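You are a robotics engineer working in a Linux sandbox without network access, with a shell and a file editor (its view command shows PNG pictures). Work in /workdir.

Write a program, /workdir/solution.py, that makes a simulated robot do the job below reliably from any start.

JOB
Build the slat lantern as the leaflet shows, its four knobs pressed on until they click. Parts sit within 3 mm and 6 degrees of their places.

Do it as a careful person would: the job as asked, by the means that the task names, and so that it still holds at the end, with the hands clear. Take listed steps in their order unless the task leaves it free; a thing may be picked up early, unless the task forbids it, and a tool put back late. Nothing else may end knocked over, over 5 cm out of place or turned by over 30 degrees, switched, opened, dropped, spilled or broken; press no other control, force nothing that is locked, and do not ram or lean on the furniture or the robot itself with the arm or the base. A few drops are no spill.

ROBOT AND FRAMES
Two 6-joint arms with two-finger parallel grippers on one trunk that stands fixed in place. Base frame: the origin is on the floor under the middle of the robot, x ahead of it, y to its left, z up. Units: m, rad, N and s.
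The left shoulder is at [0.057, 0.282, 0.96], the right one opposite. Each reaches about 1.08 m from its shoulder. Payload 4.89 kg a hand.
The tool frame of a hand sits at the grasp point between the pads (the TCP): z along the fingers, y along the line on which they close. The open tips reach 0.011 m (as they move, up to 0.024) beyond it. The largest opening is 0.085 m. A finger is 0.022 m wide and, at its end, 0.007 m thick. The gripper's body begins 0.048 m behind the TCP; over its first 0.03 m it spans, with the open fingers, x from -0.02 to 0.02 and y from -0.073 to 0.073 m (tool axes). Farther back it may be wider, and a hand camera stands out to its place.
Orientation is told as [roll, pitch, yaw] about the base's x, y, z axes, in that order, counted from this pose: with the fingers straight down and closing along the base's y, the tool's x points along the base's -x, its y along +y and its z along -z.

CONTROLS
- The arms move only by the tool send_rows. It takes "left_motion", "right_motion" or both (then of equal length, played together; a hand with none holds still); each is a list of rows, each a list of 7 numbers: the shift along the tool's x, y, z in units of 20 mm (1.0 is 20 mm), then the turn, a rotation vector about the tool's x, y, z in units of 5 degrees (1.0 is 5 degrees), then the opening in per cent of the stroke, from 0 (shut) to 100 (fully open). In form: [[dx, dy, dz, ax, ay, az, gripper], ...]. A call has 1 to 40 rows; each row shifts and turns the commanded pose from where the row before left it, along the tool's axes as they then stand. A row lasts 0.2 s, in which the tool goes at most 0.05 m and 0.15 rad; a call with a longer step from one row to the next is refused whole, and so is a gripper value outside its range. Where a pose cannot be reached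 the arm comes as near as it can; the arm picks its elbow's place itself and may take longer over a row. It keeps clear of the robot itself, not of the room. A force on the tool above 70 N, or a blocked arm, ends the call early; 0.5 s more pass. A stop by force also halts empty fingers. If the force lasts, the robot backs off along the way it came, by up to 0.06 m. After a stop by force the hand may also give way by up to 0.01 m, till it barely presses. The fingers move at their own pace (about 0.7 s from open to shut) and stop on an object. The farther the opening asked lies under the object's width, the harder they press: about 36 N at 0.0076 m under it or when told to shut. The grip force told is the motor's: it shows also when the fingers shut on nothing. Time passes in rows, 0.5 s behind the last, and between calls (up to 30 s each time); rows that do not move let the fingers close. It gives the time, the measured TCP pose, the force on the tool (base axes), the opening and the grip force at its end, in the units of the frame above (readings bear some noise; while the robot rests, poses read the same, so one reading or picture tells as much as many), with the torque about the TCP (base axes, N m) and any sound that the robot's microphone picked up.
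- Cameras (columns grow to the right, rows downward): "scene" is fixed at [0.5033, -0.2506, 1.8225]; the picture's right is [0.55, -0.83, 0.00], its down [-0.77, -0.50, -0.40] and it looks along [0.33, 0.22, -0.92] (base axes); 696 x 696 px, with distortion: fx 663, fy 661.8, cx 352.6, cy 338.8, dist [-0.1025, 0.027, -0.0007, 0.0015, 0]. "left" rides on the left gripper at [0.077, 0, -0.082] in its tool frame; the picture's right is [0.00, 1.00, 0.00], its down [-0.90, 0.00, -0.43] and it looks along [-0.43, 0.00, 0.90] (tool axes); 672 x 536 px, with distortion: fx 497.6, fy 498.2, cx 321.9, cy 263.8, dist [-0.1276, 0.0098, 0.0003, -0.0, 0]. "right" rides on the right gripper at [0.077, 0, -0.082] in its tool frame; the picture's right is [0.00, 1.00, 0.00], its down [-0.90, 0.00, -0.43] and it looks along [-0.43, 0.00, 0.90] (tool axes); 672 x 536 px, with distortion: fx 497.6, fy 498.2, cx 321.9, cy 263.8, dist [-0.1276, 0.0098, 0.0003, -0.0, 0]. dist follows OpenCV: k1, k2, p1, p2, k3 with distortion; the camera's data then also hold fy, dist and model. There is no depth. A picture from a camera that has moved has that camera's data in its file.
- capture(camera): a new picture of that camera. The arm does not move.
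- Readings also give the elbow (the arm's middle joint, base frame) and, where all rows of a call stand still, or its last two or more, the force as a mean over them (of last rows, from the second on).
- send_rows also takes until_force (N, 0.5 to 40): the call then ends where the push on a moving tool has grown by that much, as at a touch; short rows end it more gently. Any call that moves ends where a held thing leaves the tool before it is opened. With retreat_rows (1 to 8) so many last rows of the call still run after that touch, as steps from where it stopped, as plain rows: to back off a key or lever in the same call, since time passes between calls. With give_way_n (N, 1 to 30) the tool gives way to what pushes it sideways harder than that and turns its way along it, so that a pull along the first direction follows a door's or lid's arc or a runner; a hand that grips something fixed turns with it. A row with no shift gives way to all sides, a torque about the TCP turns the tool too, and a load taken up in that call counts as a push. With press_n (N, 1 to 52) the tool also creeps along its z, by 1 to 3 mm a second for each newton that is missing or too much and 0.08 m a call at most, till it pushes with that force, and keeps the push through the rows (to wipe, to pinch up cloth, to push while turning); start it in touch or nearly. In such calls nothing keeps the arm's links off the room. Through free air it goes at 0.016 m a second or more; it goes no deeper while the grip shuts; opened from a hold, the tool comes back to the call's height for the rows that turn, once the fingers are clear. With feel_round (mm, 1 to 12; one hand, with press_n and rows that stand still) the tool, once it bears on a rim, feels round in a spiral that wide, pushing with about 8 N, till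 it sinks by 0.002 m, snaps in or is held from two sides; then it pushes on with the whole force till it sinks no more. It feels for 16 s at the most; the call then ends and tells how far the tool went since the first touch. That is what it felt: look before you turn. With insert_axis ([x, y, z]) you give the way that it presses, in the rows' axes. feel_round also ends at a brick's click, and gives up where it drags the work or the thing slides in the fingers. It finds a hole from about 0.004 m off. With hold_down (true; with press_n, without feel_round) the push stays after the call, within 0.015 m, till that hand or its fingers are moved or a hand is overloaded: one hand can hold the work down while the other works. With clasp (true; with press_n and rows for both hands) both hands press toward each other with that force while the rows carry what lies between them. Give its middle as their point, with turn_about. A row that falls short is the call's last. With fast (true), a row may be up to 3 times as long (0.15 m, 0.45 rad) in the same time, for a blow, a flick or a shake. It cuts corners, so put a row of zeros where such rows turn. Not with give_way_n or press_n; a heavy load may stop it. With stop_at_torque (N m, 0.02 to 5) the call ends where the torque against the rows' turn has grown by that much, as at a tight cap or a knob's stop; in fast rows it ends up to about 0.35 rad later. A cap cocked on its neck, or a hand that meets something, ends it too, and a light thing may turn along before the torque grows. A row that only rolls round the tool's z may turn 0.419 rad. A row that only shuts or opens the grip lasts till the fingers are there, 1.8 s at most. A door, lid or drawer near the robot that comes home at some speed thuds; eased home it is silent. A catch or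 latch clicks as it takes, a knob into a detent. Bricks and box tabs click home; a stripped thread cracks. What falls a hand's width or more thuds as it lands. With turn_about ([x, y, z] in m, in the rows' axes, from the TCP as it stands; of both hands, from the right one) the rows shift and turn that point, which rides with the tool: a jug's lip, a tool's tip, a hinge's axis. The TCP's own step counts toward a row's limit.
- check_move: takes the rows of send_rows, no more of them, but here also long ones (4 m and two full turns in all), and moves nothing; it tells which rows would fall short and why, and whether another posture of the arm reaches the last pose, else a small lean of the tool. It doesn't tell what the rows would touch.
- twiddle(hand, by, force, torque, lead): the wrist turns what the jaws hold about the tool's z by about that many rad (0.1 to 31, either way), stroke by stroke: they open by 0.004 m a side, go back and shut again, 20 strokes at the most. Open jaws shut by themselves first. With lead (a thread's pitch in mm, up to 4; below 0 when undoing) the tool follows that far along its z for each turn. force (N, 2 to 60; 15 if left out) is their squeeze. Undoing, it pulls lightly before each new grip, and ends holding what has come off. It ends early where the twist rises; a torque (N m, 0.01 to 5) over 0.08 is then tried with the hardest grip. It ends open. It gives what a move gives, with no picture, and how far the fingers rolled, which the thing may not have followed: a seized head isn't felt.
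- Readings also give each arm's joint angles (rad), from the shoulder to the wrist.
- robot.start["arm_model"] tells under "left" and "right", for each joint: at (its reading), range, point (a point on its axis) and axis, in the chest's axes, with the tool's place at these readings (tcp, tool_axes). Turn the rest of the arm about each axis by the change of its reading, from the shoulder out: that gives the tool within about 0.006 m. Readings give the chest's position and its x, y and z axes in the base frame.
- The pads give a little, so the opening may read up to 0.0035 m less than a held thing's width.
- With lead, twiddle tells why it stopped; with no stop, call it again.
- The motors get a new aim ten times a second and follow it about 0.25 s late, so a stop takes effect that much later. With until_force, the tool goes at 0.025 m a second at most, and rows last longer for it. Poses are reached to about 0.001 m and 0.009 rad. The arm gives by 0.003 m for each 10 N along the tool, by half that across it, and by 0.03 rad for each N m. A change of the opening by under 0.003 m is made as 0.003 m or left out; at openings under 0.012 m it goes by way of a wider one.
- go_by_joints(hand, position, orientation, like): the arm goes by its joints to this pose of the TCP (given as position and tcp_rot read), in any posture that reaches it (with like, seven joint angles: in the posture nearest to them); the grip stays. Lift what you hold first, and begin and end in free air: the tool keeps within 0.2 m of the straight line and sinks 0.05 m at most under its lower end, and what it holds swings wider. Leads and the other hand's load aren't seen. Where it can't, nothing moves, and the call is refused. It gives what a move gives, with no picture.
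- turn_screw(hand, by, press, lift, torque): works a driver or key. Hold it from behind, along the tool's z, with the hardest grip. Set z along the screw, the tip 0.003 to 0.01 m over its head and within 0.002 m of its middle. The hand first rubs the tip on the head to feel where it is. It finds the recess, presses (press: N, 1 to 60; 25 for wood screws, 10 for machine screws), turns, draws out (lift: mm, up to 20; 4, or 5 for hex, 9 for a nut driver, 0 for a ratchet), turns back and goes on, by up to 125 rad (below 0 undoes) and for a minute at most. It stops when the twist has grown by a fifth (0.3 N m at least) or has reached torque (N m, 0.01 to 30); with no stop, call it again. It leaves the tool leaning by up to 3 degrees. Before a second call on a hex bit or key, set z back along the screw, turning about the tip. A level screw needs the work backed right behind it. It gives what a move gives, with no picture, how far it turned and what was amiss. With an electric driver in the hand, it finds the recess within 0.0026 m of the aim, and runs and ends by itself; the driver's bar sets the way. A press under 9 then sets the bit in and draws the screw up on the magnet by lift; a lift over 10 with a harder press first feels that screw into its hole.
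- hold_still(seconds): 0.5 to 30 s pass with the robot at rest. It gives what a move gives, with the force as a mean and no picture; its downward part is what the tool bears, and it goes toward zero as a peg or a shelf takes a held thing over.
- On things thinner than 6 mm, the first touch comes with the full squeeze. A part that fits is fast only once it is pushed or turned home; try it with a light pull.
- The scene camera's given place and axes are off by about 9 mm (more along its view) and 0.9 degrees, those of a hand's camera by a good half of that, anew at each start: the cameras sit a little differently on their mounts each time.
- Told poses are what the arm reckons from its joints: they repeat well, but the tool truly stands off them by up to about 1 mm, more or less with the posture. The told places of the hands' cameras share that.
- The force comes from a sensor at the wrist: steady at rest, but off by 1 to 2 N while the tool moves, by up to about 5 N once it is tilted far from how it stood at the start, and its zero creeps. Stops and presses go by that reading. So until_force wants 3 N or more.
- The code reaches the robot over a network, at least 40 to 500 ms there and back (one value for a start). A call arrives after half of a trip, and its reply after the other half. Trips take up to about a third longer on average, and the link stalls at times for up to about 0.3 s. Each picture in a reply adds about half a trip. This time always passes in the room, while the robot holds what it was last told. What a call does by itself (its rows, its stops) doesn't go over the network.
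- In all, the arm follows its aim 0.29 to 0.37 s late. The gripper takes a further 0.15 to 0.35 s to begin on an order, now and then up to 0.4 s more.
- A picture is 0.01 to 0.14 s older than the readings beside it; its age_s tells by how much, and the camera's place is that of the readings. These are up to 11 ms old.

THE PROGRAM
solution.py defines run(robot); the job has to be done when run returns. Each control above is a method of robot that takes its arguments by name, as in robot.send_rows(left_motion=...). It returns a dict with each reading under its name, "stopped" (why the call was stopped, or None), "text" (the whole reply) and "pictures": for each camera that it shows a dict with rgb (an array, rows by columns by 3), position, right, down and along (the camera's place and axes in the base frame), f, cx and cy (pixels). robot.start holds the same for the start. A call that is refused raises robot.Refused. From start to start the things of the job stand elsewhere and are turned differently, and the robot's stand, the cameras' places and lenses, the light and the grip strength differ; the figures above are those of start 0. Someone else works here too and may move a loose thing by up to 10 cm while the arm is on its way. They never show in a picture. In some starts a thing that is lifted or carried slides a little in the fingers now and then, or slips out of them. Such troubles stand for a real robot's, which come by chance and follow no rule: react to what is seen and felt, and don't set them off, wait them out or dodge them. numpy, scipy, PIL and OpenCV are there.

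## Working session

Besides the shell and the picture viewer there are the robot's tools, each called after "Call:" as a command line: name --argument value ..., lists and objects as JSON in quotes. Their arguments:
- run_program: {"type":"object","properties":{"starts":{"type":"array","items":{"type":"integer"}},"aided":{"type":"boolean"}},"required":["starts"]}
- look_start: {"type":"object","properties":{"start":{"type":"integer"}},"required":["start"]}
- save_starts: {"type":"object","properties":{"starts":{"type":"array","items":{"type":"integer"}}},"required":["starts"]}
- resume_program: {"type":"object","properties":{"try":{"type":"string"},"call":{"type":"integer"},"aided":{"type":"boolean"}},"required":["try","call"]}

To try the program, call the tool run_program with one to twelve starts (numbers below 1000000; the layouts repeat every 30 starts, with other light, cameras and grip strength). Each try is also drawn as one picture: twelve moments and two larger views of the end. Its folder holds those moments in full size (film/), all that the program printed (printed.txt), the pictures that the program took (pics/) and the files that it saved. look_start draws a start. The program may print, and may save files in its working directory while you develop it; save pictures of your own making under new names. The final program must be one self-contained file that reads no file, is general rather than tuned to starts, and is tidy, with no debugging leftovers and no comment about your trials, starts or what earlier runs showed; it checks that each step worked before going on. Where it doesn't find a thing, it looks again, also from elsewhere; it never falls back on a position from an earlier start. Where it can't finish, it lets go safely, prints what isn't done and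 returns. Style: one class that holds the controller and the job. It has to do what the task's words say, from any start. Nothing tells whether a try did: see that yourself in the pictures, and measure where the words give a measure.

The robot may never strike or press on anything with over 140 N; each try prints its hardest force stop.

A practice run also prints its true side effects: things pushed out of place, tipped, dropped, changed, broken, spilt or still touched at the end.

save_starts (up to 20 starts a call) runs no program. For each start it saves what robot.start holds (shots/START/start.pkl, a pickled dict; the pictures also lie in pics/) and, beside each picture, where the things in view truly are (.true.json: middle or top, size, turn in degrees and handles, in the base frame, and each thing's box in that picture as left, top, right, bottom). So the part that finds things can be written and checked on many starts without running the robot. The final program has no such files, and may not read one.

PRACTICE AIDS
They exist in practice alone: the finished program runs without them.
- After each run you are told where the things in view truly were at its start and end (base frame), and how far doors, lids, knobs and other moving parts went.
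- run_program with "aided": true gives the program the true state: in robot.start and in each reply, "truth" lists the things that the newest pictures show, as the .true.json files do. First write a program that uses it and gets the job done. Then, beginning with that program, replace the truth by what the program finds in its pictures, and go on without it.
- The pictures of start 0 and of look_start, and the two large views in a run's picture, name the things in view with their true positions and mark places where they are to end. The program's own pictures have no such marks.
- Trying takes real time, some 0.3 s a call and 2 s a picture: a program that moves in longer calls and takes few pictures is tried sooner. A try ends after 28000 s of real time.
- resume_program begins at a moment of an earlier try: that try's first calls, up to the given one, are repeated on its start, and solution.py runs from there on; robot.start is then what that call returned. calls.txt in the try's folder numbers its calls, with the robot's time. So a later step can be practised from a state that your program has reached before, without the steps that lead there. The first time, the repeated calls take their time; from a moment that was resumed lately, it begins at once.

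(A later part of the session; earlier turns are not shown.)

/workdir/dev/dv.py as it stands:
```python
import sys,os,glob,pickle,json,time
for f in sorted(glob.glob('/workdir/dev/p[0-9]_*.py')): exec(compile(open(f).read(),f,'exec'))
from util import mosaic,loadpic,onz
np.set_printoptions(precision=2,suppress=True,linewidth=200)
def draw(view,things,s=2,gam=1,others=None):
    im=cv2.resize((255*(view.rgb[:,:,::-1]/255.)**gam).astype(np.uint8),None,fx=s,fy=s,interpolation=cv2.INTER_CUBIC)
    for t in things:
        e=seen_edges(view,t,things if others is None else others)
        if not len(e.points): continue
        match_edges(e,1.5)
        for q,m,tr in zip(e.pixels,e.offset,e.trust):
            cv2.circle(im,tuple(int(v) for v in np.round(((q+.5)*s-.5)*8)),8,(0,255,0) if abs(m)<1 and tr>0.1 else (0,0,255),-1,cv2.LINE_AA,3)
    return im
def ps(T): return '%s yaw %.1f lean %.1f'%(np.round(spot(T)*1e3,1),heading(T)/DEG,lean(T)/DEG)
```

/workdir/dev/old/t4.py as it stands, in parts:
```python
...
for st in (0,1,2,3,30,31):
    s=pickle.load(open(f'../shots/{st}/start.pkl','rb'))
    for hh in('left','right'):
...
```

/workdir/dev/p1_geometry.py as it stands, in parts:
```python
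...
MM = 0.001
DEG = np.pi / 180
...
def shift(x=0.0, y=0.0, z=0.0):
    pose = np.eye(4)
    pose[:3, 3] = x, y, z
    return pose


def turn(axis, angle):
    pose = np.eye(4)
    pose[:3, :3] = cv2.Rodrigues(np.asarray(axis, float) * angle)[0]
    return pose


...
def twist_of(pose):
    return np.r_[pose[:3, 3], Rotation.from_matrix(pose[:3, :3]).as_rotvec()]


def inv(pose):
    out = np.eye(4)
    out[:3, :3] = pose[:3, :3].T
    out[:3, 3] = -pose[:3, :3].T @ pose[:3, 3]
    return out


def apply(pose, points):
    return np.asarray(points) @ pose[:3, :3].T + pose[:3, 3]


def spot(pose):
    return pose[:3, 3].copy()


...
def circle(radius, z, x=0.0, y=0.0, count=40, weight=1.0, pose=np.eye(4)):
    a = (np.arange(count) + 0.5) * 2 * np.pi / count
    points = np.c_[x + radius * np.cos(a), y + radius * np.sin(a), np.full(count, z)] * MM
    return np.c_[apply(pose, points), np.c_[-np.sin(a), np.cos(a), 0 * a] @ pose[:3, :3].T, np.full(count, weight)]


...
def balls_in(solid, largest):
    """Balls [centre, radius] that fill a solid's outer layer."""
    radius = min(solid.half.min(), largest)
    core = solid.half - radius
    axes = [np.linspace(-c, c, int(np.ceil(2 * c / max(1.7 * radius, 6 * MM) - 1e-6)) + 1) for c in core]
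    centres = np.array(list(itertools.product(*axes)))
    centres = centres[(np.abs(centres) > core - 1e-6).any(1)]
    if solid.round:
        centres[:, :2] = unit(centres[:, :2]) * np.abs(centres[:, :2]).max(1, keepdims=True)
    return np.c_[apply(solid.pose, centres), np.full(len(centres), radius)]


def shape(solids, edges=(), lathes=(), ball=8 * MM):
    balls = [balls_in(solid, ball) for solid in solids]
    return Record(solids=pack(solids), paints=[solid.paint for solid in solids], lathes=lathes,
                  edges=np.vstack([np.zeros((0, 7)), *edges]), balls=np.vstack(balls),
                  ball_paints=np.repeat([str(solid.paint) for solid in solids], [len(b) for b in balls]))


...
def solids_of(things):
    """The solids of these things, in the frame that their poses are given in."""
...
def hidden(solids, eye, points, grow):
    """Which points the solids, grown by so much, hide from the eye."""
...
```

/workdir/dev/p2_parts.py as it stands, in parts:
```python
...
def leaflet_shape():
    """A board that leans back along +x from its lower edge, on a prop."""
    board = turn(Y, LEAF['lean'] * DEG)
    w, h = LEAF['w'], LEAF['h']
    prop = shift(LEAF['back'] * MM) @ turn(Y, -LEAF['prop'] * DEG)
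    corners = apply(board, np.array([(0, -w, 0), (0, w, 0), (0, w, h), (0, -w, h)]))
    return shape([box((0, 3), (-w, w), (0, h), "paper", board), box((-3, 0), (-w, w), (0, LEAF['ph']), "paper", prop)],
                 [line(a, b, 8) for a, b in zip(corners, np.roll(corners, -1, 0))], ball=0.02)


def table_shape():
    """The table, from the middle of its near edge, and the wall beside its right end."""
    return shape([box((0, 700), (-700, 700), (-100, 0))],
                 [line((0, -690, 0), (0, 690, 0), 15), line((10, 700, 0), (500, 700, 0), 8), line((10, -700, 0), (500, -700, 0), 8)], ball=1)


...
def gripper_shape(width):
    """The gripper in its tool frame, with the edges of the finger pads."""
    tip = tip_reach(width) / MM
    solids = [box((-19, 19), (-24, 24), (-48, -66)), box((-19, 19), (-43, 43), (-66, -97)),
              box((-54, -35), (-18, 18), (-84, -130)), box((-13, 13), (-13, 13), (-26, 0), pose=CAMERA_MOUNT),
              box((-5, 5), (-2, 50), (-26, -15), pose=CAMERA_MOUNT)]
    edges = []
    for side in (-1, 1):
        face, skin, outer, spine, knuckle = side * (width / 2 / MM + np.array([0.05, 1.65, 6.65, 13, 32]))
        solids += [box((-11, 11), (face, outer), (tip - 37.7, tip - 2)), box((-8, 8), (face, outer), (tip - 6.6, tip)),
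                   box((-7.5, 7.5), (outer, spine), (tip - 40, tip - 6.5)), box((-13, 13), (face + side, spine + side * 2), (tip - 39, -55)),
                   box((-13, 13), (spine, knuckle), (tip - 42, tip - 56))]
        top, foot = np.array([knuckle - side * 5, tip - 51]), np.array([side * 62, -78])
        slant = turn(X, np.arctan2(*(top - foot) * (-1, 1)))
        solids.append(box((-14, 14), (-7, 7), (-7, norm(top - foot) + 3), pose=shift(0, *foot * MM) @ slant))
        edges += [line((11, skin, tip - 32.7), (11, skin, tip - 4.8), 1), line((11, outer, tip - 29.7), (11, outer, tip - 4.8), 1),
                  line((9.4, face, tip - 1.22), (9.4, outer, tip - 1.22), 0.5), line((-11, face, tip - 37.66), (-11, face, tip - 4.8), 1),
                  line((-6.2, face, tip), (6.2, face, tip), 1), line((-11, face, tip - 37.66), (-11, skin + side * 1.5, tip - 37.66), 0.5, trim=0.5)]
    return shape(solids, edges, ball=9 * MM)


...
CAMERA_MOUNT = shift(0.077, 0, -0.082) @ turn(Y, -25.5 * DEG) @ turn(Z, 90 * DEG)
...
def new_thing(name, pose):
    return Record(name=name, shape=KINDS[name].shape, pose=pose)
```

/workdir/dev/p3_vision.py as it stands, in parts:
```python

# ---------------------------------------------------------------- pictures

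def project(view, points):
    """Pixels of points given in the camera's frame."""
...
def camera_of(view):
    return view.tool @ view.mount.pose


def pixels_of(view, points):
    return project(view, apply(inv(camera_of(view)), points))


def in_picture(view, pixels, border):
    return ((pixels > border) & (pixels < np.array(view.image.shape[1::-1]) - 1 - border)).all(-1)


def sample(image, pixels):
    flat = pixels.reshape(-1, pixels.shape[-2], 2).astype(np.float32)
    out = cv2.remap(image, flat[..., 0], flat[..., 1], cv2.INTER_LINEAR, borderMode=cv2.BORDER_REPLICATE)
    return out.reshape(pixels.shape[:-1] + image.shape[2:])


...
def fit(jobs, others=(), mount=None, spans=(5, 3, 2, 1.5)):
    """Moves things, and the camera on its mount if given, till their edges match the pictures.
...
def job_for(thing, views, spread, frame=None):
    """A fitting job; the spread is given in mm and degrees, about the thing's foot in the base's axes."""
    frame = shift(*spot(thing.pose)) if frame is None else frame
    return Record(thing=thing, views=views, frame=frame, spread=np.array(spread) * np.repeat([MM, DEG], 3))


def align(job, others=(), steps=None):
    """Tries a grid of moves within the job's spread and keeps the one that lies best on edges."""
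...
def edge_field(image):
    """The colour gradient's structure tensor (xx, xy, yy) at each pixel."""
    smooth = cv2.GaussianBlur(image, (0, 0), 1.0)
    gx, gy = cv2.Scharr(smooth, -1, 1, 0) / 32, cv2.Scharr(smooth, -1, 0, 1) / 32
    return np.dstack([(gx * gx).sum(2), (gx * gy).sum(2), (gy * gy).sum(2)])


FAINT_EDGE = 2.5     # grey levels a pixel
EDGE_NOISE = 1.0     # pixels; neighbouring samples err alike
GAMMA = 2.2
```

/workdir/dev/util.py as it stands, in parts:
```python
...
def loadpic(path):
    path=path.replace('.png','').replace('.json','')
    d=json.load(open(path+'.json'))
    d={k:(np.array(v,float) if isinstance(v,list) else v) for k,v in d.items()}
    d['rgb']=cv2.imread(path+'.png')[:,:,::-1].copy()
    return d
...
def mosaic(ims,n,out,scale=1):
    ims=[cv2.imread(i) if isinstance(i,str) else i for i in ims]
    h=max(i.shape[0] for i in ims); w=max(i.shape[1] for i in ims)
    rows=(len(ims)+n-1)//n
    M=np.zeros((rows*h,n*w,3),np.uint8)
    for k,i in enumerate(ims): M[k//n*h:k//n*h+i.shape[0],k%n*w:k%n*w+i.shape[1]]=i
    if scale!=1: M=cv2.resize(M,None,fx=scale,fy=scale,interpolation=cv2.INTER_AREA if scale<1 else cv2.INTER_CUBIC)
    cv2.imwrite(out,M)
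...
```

```bash
cd /workdir/dev; sed -i 's/max(1.7 \* radius, 6 \* MM)/max(1.7 * radius, 0.75 * largest)/' p1_geometry.py; sed -i 's/ball=0.02)/ball=0.04)/' p2_parts.py
python - <<'E'
s=open('p3_vision.py').read()
s=s.replace("FAINT_EDGE = 2.5     # grey levels a pixel\nEDGE_NOISE = 1.0     # pixels; neighbouring samples err alike\nGAMMA = 2.2\n","").rstrip()+"\n"
s=s.replace('''# ---------------------------------------------------------------- pictures

''','''# ---------------------------------------------------------------- fitting shapes to pictures

GAMMA = 2.2
FAINT_EDGE = 2.5     # grey levels a pixel
EDGE_NOISE = 1.0     # pixels; neighbouring samples err alike


def make_view(picture, tool, width, mount):
    """A hand camera's picture, with the pose and the opening of its hand."""
    rgb = picture["rgb"].astype(np.float32)
    return Record(rgb=rgb, image=cv2.GaussianBlur((rgb / 255) ** GAMMA, (0, 0), 0.6), edges=edge_field(rgb), paints=None,
                  focal=np.array([picture["f"], picture["fy"]]), centre=np.array([picture["cx"], picture["cy"]]), dist=picture["dist"],
                  tool=tool, mount=mount, gripper=Record(shape=gripper_shape(round(width, 4)), pose=tool))


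''')
s+='''

def calibrate(views):
    """Finds where a hand's camera sits, from the finger pads in its pictures; tells how well they fit."""
    mount = views[0].mount
    pads = Record(shape=views[0].gripper.shape, pose=np.eye(4))
    in_tool = [Record(**{**vars(view), "tool": np.eye(4), "gripper": pads}) for view in views]
    mount.pose, mount.spread = CAMERA_MOUNT, np.repeat([4 * MM, 0.6 * DEG], 3)
    for spread in (1, 0.25):
        align(job_for(pads, in_tool, spread * np.array([14, 14, 20, 0, 0, 0])))
    mount.pose, pads.pose = inv(pads.pose) @ mount.pose, np.eye(4)
    return fit([job_for(pads, in_tool, [0] * 6)], mount=mount, spans=(8, 6, 4, 3, 2, 1.5))[0].support
'''
open('p3_vision.py','w').write(s)
E
cat >> dv.py <<'E'
def toolpose(r,h):
    T=shift(*r[h+'_position']); T[:3,:3]=Rotation.from_euler('xyz',r[h+'_tcp_rot']).as_matrix()@np.diag([-1.,1,-1]); return T
def truth(st):
    out={}
    for f in glob.glob(f'/workdir/shots/{st%30}/pics/*.true.json'):
        for t in json.load(open(f))['things']:
            n={'lantern base':'base','candle dish':'dish','pillar candle':'candle'}.get(t['name'],t['name'])
            z=.766 if 'post' in n else .746 if 'slat' in n else .74
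            out[n,tuple(t['centre'])]=new_thing(n,shift(*t['centre'][:2],z)@turn(Z,t['yaw']*DEG))
    return list(out.values())
def survey(path):
    log=pickle.load(open(path,'rb')); V=[]
    for h in('left','right'):
        m=Record(); vs=[make_view(p,toolpose(r,h),r[h+'_grip_width'],m) for hh,tag,r,p in log if hh==h and tag=='survey']
        m.support=calibrate(vs); V+=vs
    return V
E
cat > t8.py <<'E'
from dv import *
S={}
ims=[]
for st in(0,10,24,1,9,14):
    V=survey(f'../runs/006_start{st}/log.pkl'); T=truth(st)
    print(st,[round(v.mount.support,2) for v in V[::2]],len(T))
    for nm,key in(('post rack','post'),('slat rack','slat')):
        P=np.array([spot(t.pose) for t in T if t.name.endswith(key)]); P=P[P[:,0].argsort()]; d=P[-1]-P[0]
        T.append(new_thing(nm,shift(*(P[0]+P[-1])[:2]/2,.74)@turn(Z,np.arctan2(d[1],d[0]))))
    for v in V:
        rgb=cv2.GaussianBlur(v.rgb,(0,0),1.0)
        g=np.array(list(itertools.product(np.arange(.7,1,.02),np.arange(-.6,.6,.02),[.74]))); px=pixels_of(v,g); ok=in_picture(v,px,3)
        c=sample(rgb,px[ok][None])[0]; sat=(c.max(1)-c.min(1))/c.max(1); c=c[(sat<.2)&(c.max(1)>70)]; ref=np.median(c,0)
        S.setdefault('table',[]).append(np.log((c+8)/(ref+8)))
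        for t in T:
            P=apply(t.pose,t.shape.balls[:,:3]); px=pixels_of(v,P)
            ok=in_picture(v,px,3)&~hidden(solids_of([o for o in T+[v.gripper] if o is not t]),spot(camera_of(v)),P,2*MM)
            for p in set(t.shape.ball_paints):
                k=ok&(t.shape.ball_paints==p)
                if k.any(): S.setdefault(p+('' if p!='walnut' else t.name[:2]),[]).append(np.log((sample(rgb,px[k][None])[0]+8)/(ref+8)))
    print(ref)
    ims.append(draw(V[3],T,1))
im=np.zeros((700,1400,3),np.uint8)
cols=dict(table=(128,128,128),walnutba=(40,60,160),walnutdo=(160,60,160),beech=(120,190,230),brass=(0,150,200),wax=(255,200,0),white=(255,255,255),red=(0,0,255),yellow=(0,255,255),teal=(200,200,0))
for k,a in S.items():
    if k not in cols: continue
    a=np.vstack(a); f=np.c_[a[:,0]-a[:,1],a[:,2]-a[:,1],a[:,1]]
    print(k,len(f),np.percentile(f,[10,50,90],axis=0).T.round(2).tolist())
    for q in f[::max(1,len(f)//1200)]:
        cv2.circle(im,(int(330+q[0]*280),int(120-q[1]*400)),1,cols[k],-1); cv2.circle(im,(int(1200+q[2]*280),int(120-q[1]*400)),1,cols[k],-1)
cv2.imwrite('../tmp/a.png',im); mosaic(ims,3,'../tmp/b.png',.75)
E
python t8.py
```

```text
0 [0.0, np.float64(0.46)] 16
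[162.9  156.66 151.87]
10 [np.float64(1.0), 0.0] 16
[166.91 169.38 172.43]
24 [0.0, np.float64(0.99)] 16
[154.06 149.13 146.86]
1 [0.0, np.float64(0.98)] 16
[157.68 167.12 174.65]
9 [0.0, np.float64(0.84)] 16
[146.3  148.44 149.05]
14 [np.float64(0.99), 0.0] 16
[167.55 163.04 159.07]
table 9067 [[-0.01, -0.0, 0.01], [-0.01, 0.0, 0.01], [-0.23, 0.0, 0.08]]
walnutba 1749 [[0.25, 0.3, 0.34], [-0.24, -0.18, -0.12], [-0.89, -0.67, -0.53]]
brass 192 [[0.26, 0.34, 0.48], [-1.27, -0.82, -0.68], [-0.79, -0.47, -0.26]]
wax 252 [[0.01, 0.05, 0.07], [-0.15, -0.14, -0.08], [0.02, 0.19, 0.35]]
white 1998 [[0.02, 0.03, 0.06], [-0.08, -0.04, -0.02], [-0.24, 0.04, 0.19]]
beech 836 [[0.21, 0.24, 0.28], [-0.37, -0.33, -0.27], [-0.56, -0.25, -0.02]]
walnutdo 1635 [[0.3, 0.36, 0.39], [-0.37, -0.31, -0.23], [-1.15, -0.9, -0.61]]
red 1847 [[0.69, 0.83, 0.88], [-0.16, -0.1, -0.08], [-1.46, -1.13, -0.63]]
yellow 1663 [[0.19, 0.26, 0.3], [-1.07, -0.96, -0.78], [-0.73, -0.46, 0.09]]
teal 1915 [[-0.93, -0.82, -0.47], [0.0, 0.05, 0.07], [-0.88, -0.6, -0.07]]
```

View /workdir/tmp/a.png

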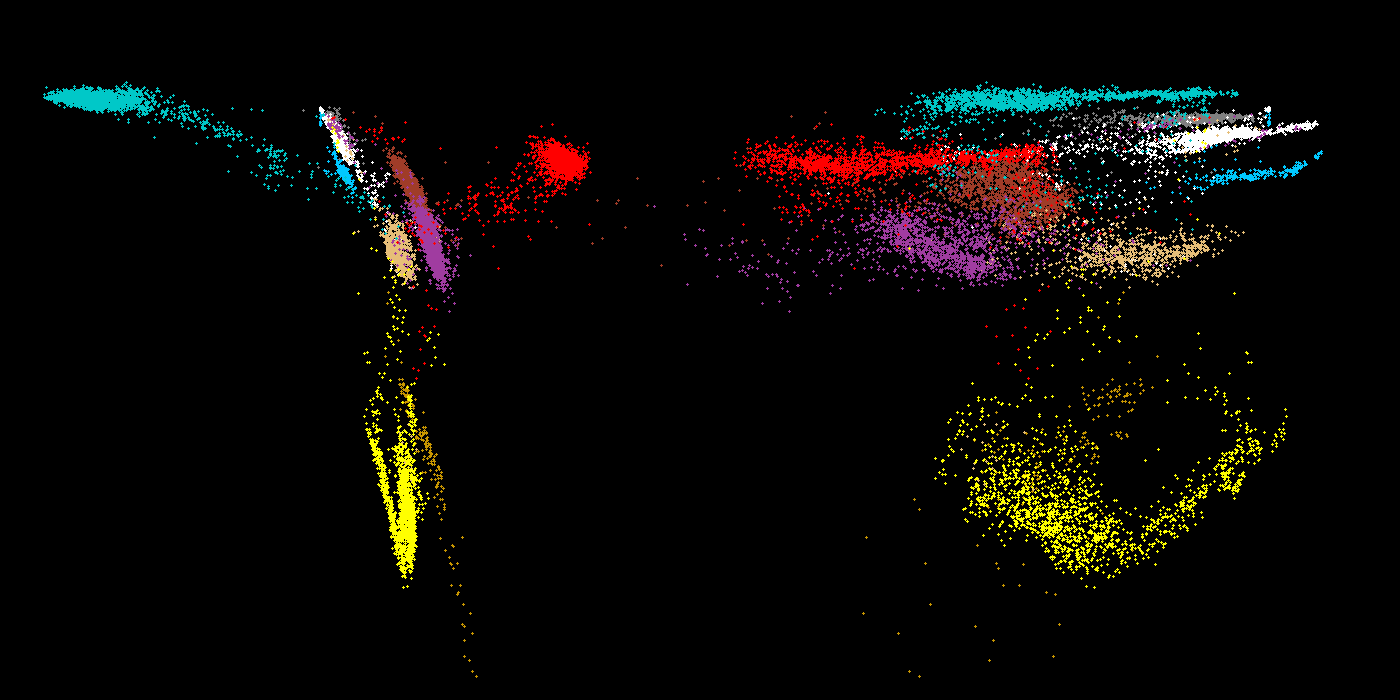

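View /workdir/tmp/b.png

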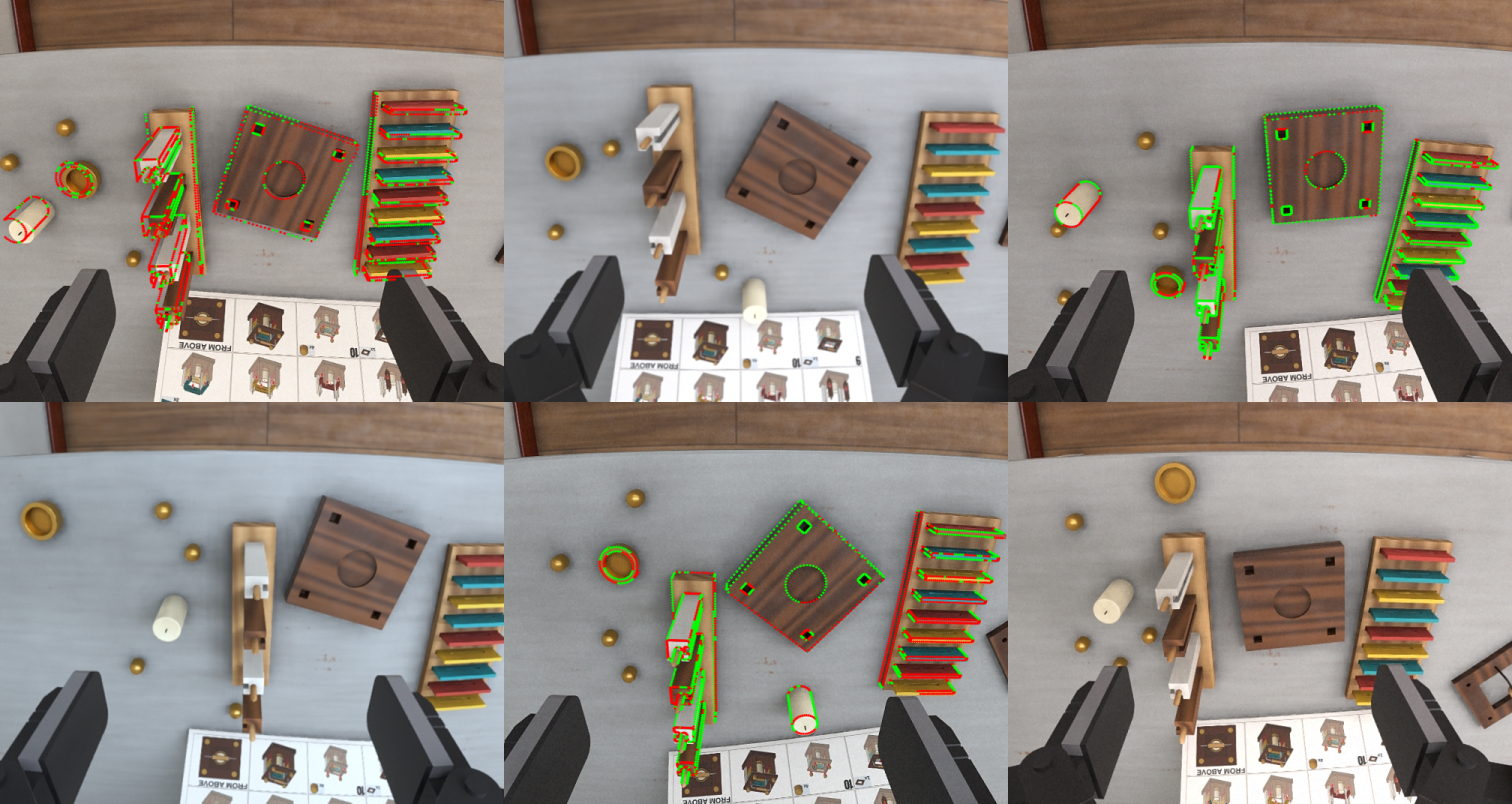

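```bash
cd /workdir/dev; python - <<'E'
s=open('p2_parts.py').read()
s=s.replace('''              box((-54, -35), (-18, 18), (-84, -130)), box((-13, 13), (-13, 13), (-26, 0), pose=CAMERA_MOUNT),
              box((-5, 5), (-2, 50), (-26, -15), pose=CAMERA_MOUNT)]''','''              box((-54, -35), (-18, 18), (-84, -130))]''')
s=s.replace("LYING =","CAMERA = shape([box((-13, 13), (-13, 13), (-26, 0)), box((-6, 6), (0, 50), (-27, -15))])\nLYING =")
open('p2_parts.py','w').write(s)
E
python t8.py | head -12 | paste - -; cat > t9.py <<'E'
from dv import *
P={os.path.basename(f)[:3]:loadpic(f) for f in sorted(glob.glob('../runs/003_start0/pics/0*_*t.png'))[2:]}
V=survey('../runs/006_start0/log.pkl')
im=[]
for v in V:
    im.append(draw(v,[Record(shape=table_shape(),pose=shift(.615,0,.74)),Record(shape=leaflet_shape(),pose=shift(1.0325,-.033,.74)@turn(Z,-5.95*DEG))],1))
mosaic(im,2,'../tmp/a.png')
E
python t9.py
```

```text
0 [np.float64(0.97), np.float64(0.46)] 16	[162.9  156.66 151.87]
10 [np.float64(1.0), np.float64(0.98)] 16	[167.53 170.04 173.81]
24 [np.float64(0.98), np.float64(0.99)] 16	[154.06 149.13 146.86]
1 [np.float64(1.0), np.float64(0.98)] 16	[157.68 167.12 174.65]
9 [np.float64(0.99), np.float64(0.84)] 16	[146.3  148.44 149.05]
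14 [np.float64(0.99), np.float64(0.98)] 16	[167.33 162.09 158.67]
```

View /workdir/tmp/a.png

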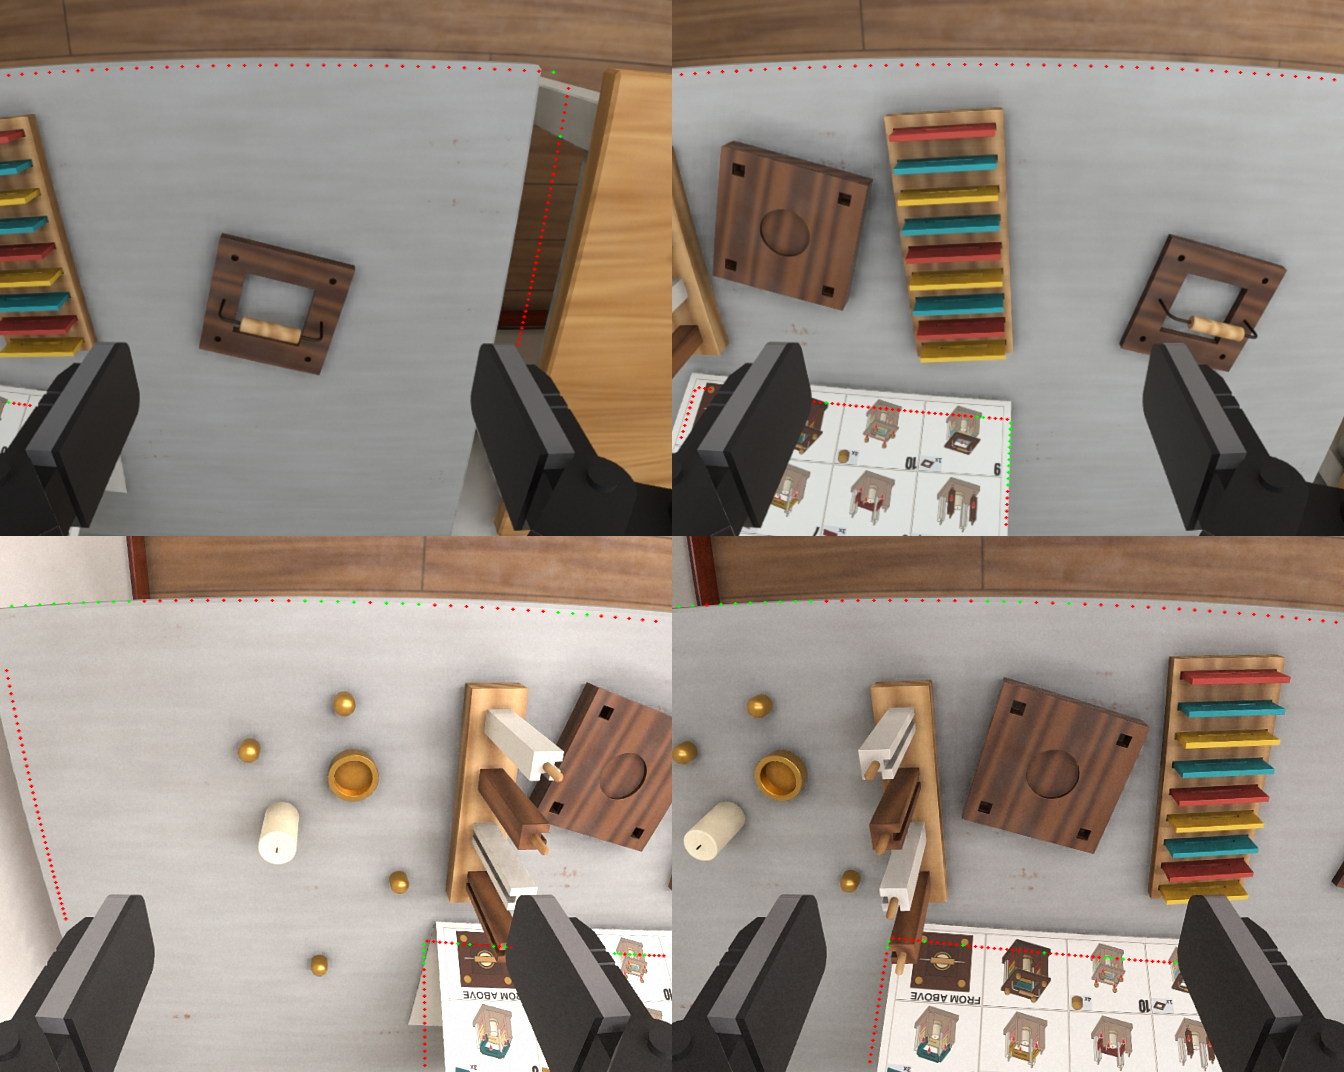

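```bash
cd /workdir/dev; python - <<'E'
s=open('p3_vision.py').read()
a=s.index("    mount.pose, mount.spread = CAMERA_MOUNT")
s=s[:a]+'''    mount.spread = np.repeat([4 * MM, 0.6 * DEG], 3)
    best = 0, CAMERA_MOUNT
    for height in (0, 8, -8, 16, -16, 4, -4, 12, -12):
        mount.pose = shift(z=height * MM) @ CAMERA_MOUNT
        for spread in ((12, 12, 6), (3, 2, 5), (1, 1, 2)):
            align(job_for(pads, in_tool, [*spread, 0, 0, 0]))
            mount.pose, pads.pose = inv(pads.pose) @ mount.pose, np.eye(4)
        job, = fit([job_for(pads, in_tool, [0] * 6)], mount=mount, spans=(5, 4, 3, 2, 1.5))
        best = max(best, (job.support, mount.pose), key=lambda entry: entry[0])
        if best[0] > 0.95:
            break
    mount.pose = best[1]
    return best[0]
'''
open('p3_vision.py','w').write(s)
E
cat > t10.py <<'E'
from dv import *
o=[];t0=time.time();T=[]
for st in range(40):
    s=pickle.load(open(f'../shots/{st}/start.pkl','rb'))
    for h in('left','right'):
        m=Record(); o.append(calibrate([make_view(s['pictures'][h],toolpose(s,h),s[h+'_grip_width'],m)])); T.append(twist_of(inv(CAMERA_MOUNT)@m.pose)/np.repeat([MM,DEG],3))
print(np.array(o),time.time()-t0); print(np.std(T,0),np.abs(T).max(0))
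E
python t10.py
cat > t9.py <<'E'
from dv import *
V=survey('../runs/006_start0/log.pkl')
TOLD={'left':shift(-.8*MM,-1.2*MM,.72*MM)@CAMERA_MOUNT,'right':shift(-.1*MM,.35*MM,1.22*MM)@CAMERA_MOUNT}
def campose(p):
    T=np.eye(4); T[:3,:3]=np.column_stack([p['right'],p['down'],p['along']]); T[:3,3]=p['position']; return T
W=[]
for k in '004_left 011_right 014_right 023_left 025_left'.split():
    p=loadpic('../runs/003_start0/pics/'+k); h=k[4:]; W.append(make_view(p,campose(p)@inv(TOLD[h]),.085,V[0 if h=='left' else 2].mount))
for ln in(20,25,30,35):
  for w in(210,213.5):
    LEAF.update(lean=ln,w=w); t=Record(shape=leaflet_shape(),pose=shift(1.005,-.03,.74)@turn(Z,-5.*DEG))
    j=job_for(t,V+W,(20,20,0,0,0,3)); align(j); j,=fit([job_for(t,V+W,(20,20,2,0,3,3))],spans=(14,10,6,4,3,2)); print(ln,w,round(j.support,2),ps(t.pose),j.change[3:]/DEG)
tb=Record(shape=table_shape(),pose=shift(.61,-.02,.74)); j,=fit([job_for(tb,V,(20,20,0,0,0,3))],spans=(14,10,6,4,3,2)); print(j.support,ps(tb.pose))
mosaic([draw(v,[t,tb],1) for v in [V[0],V[2]]+W[:4]],3,'../tmp/a.png',.7)
E
python t9.py
```

```text
[0.98 0.98 1.   0.99 0.98 1.   0.99 1.   0.98 0.99 1.   0.99 0.99 1.   1.   0.99 1.   0.99 0.97 0.99 0.99 0.97 1.   1.   0.99 1.   0.99 1.   0.99 1.   0.98 1.   0.99 1.   0.98 0.97 1.   0.99 0.99
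 0.99 0.98 0.99 0.99 0.99 0.98 1.   0.99 1.   0.96 0.99 0.98 0.99 1.   0.99 1.   0.98 1.   0.99 1.   0.99 1.   0.99 1.   0.99 1.   0.99 0.99 1.   0.99 0.98 1.   1.   0.98 1.   0.99 0.99 0.99 0.98
 0.99 0.99] 17.092536449432373
[3.27 3.33 6.32 0.26 0.28 0.28] [ 8.94  8.11 13.43  0.59  1.01  0.71]
20 210 0.65 [1002.1  -31.   743.5] yaw -5.5 lean 7.9 [ 0.    7.86 -0.48]
20 213.5 0.5 [1003.8  -34.6  739.5] yaw -5.4 lean 0.8 [ 0.    0.81 -1.1 ]
25 210 0.83 [1001.6  -30.6  744.2] yaw -5.2 lean 4.1 [ 0.    4.1  -0.19]
25 213.5 0.74 [1001.2  -34.   744.6] yaw -5.2 lean 4.0 [ 0.    3.96 -0.18]
30 210 0.96 [1001.1  -30.2  745.5] yaw -4.9 lean 0.0 [ 0.   -0.02  0.06]
30 213.5 0.81 [1000.8  -33.6  745.4] yaw -5.0 lean 0.1 [ 0.   -0.12 -0.71]
35 210 0.63 [1001.4  -29.7  744.8] yaw -4.9 lean 0.3 [ 0.    0.27 -0.7 ]
35 213.5 0.53 [1001.8  -26.3  744.8] yaw -5.0 lean 1.4 [ 0.    1.44 -0.01]
0.825863324554011 [609.3 -26.9 740. ] yaw 0.1 lean 0.0
```

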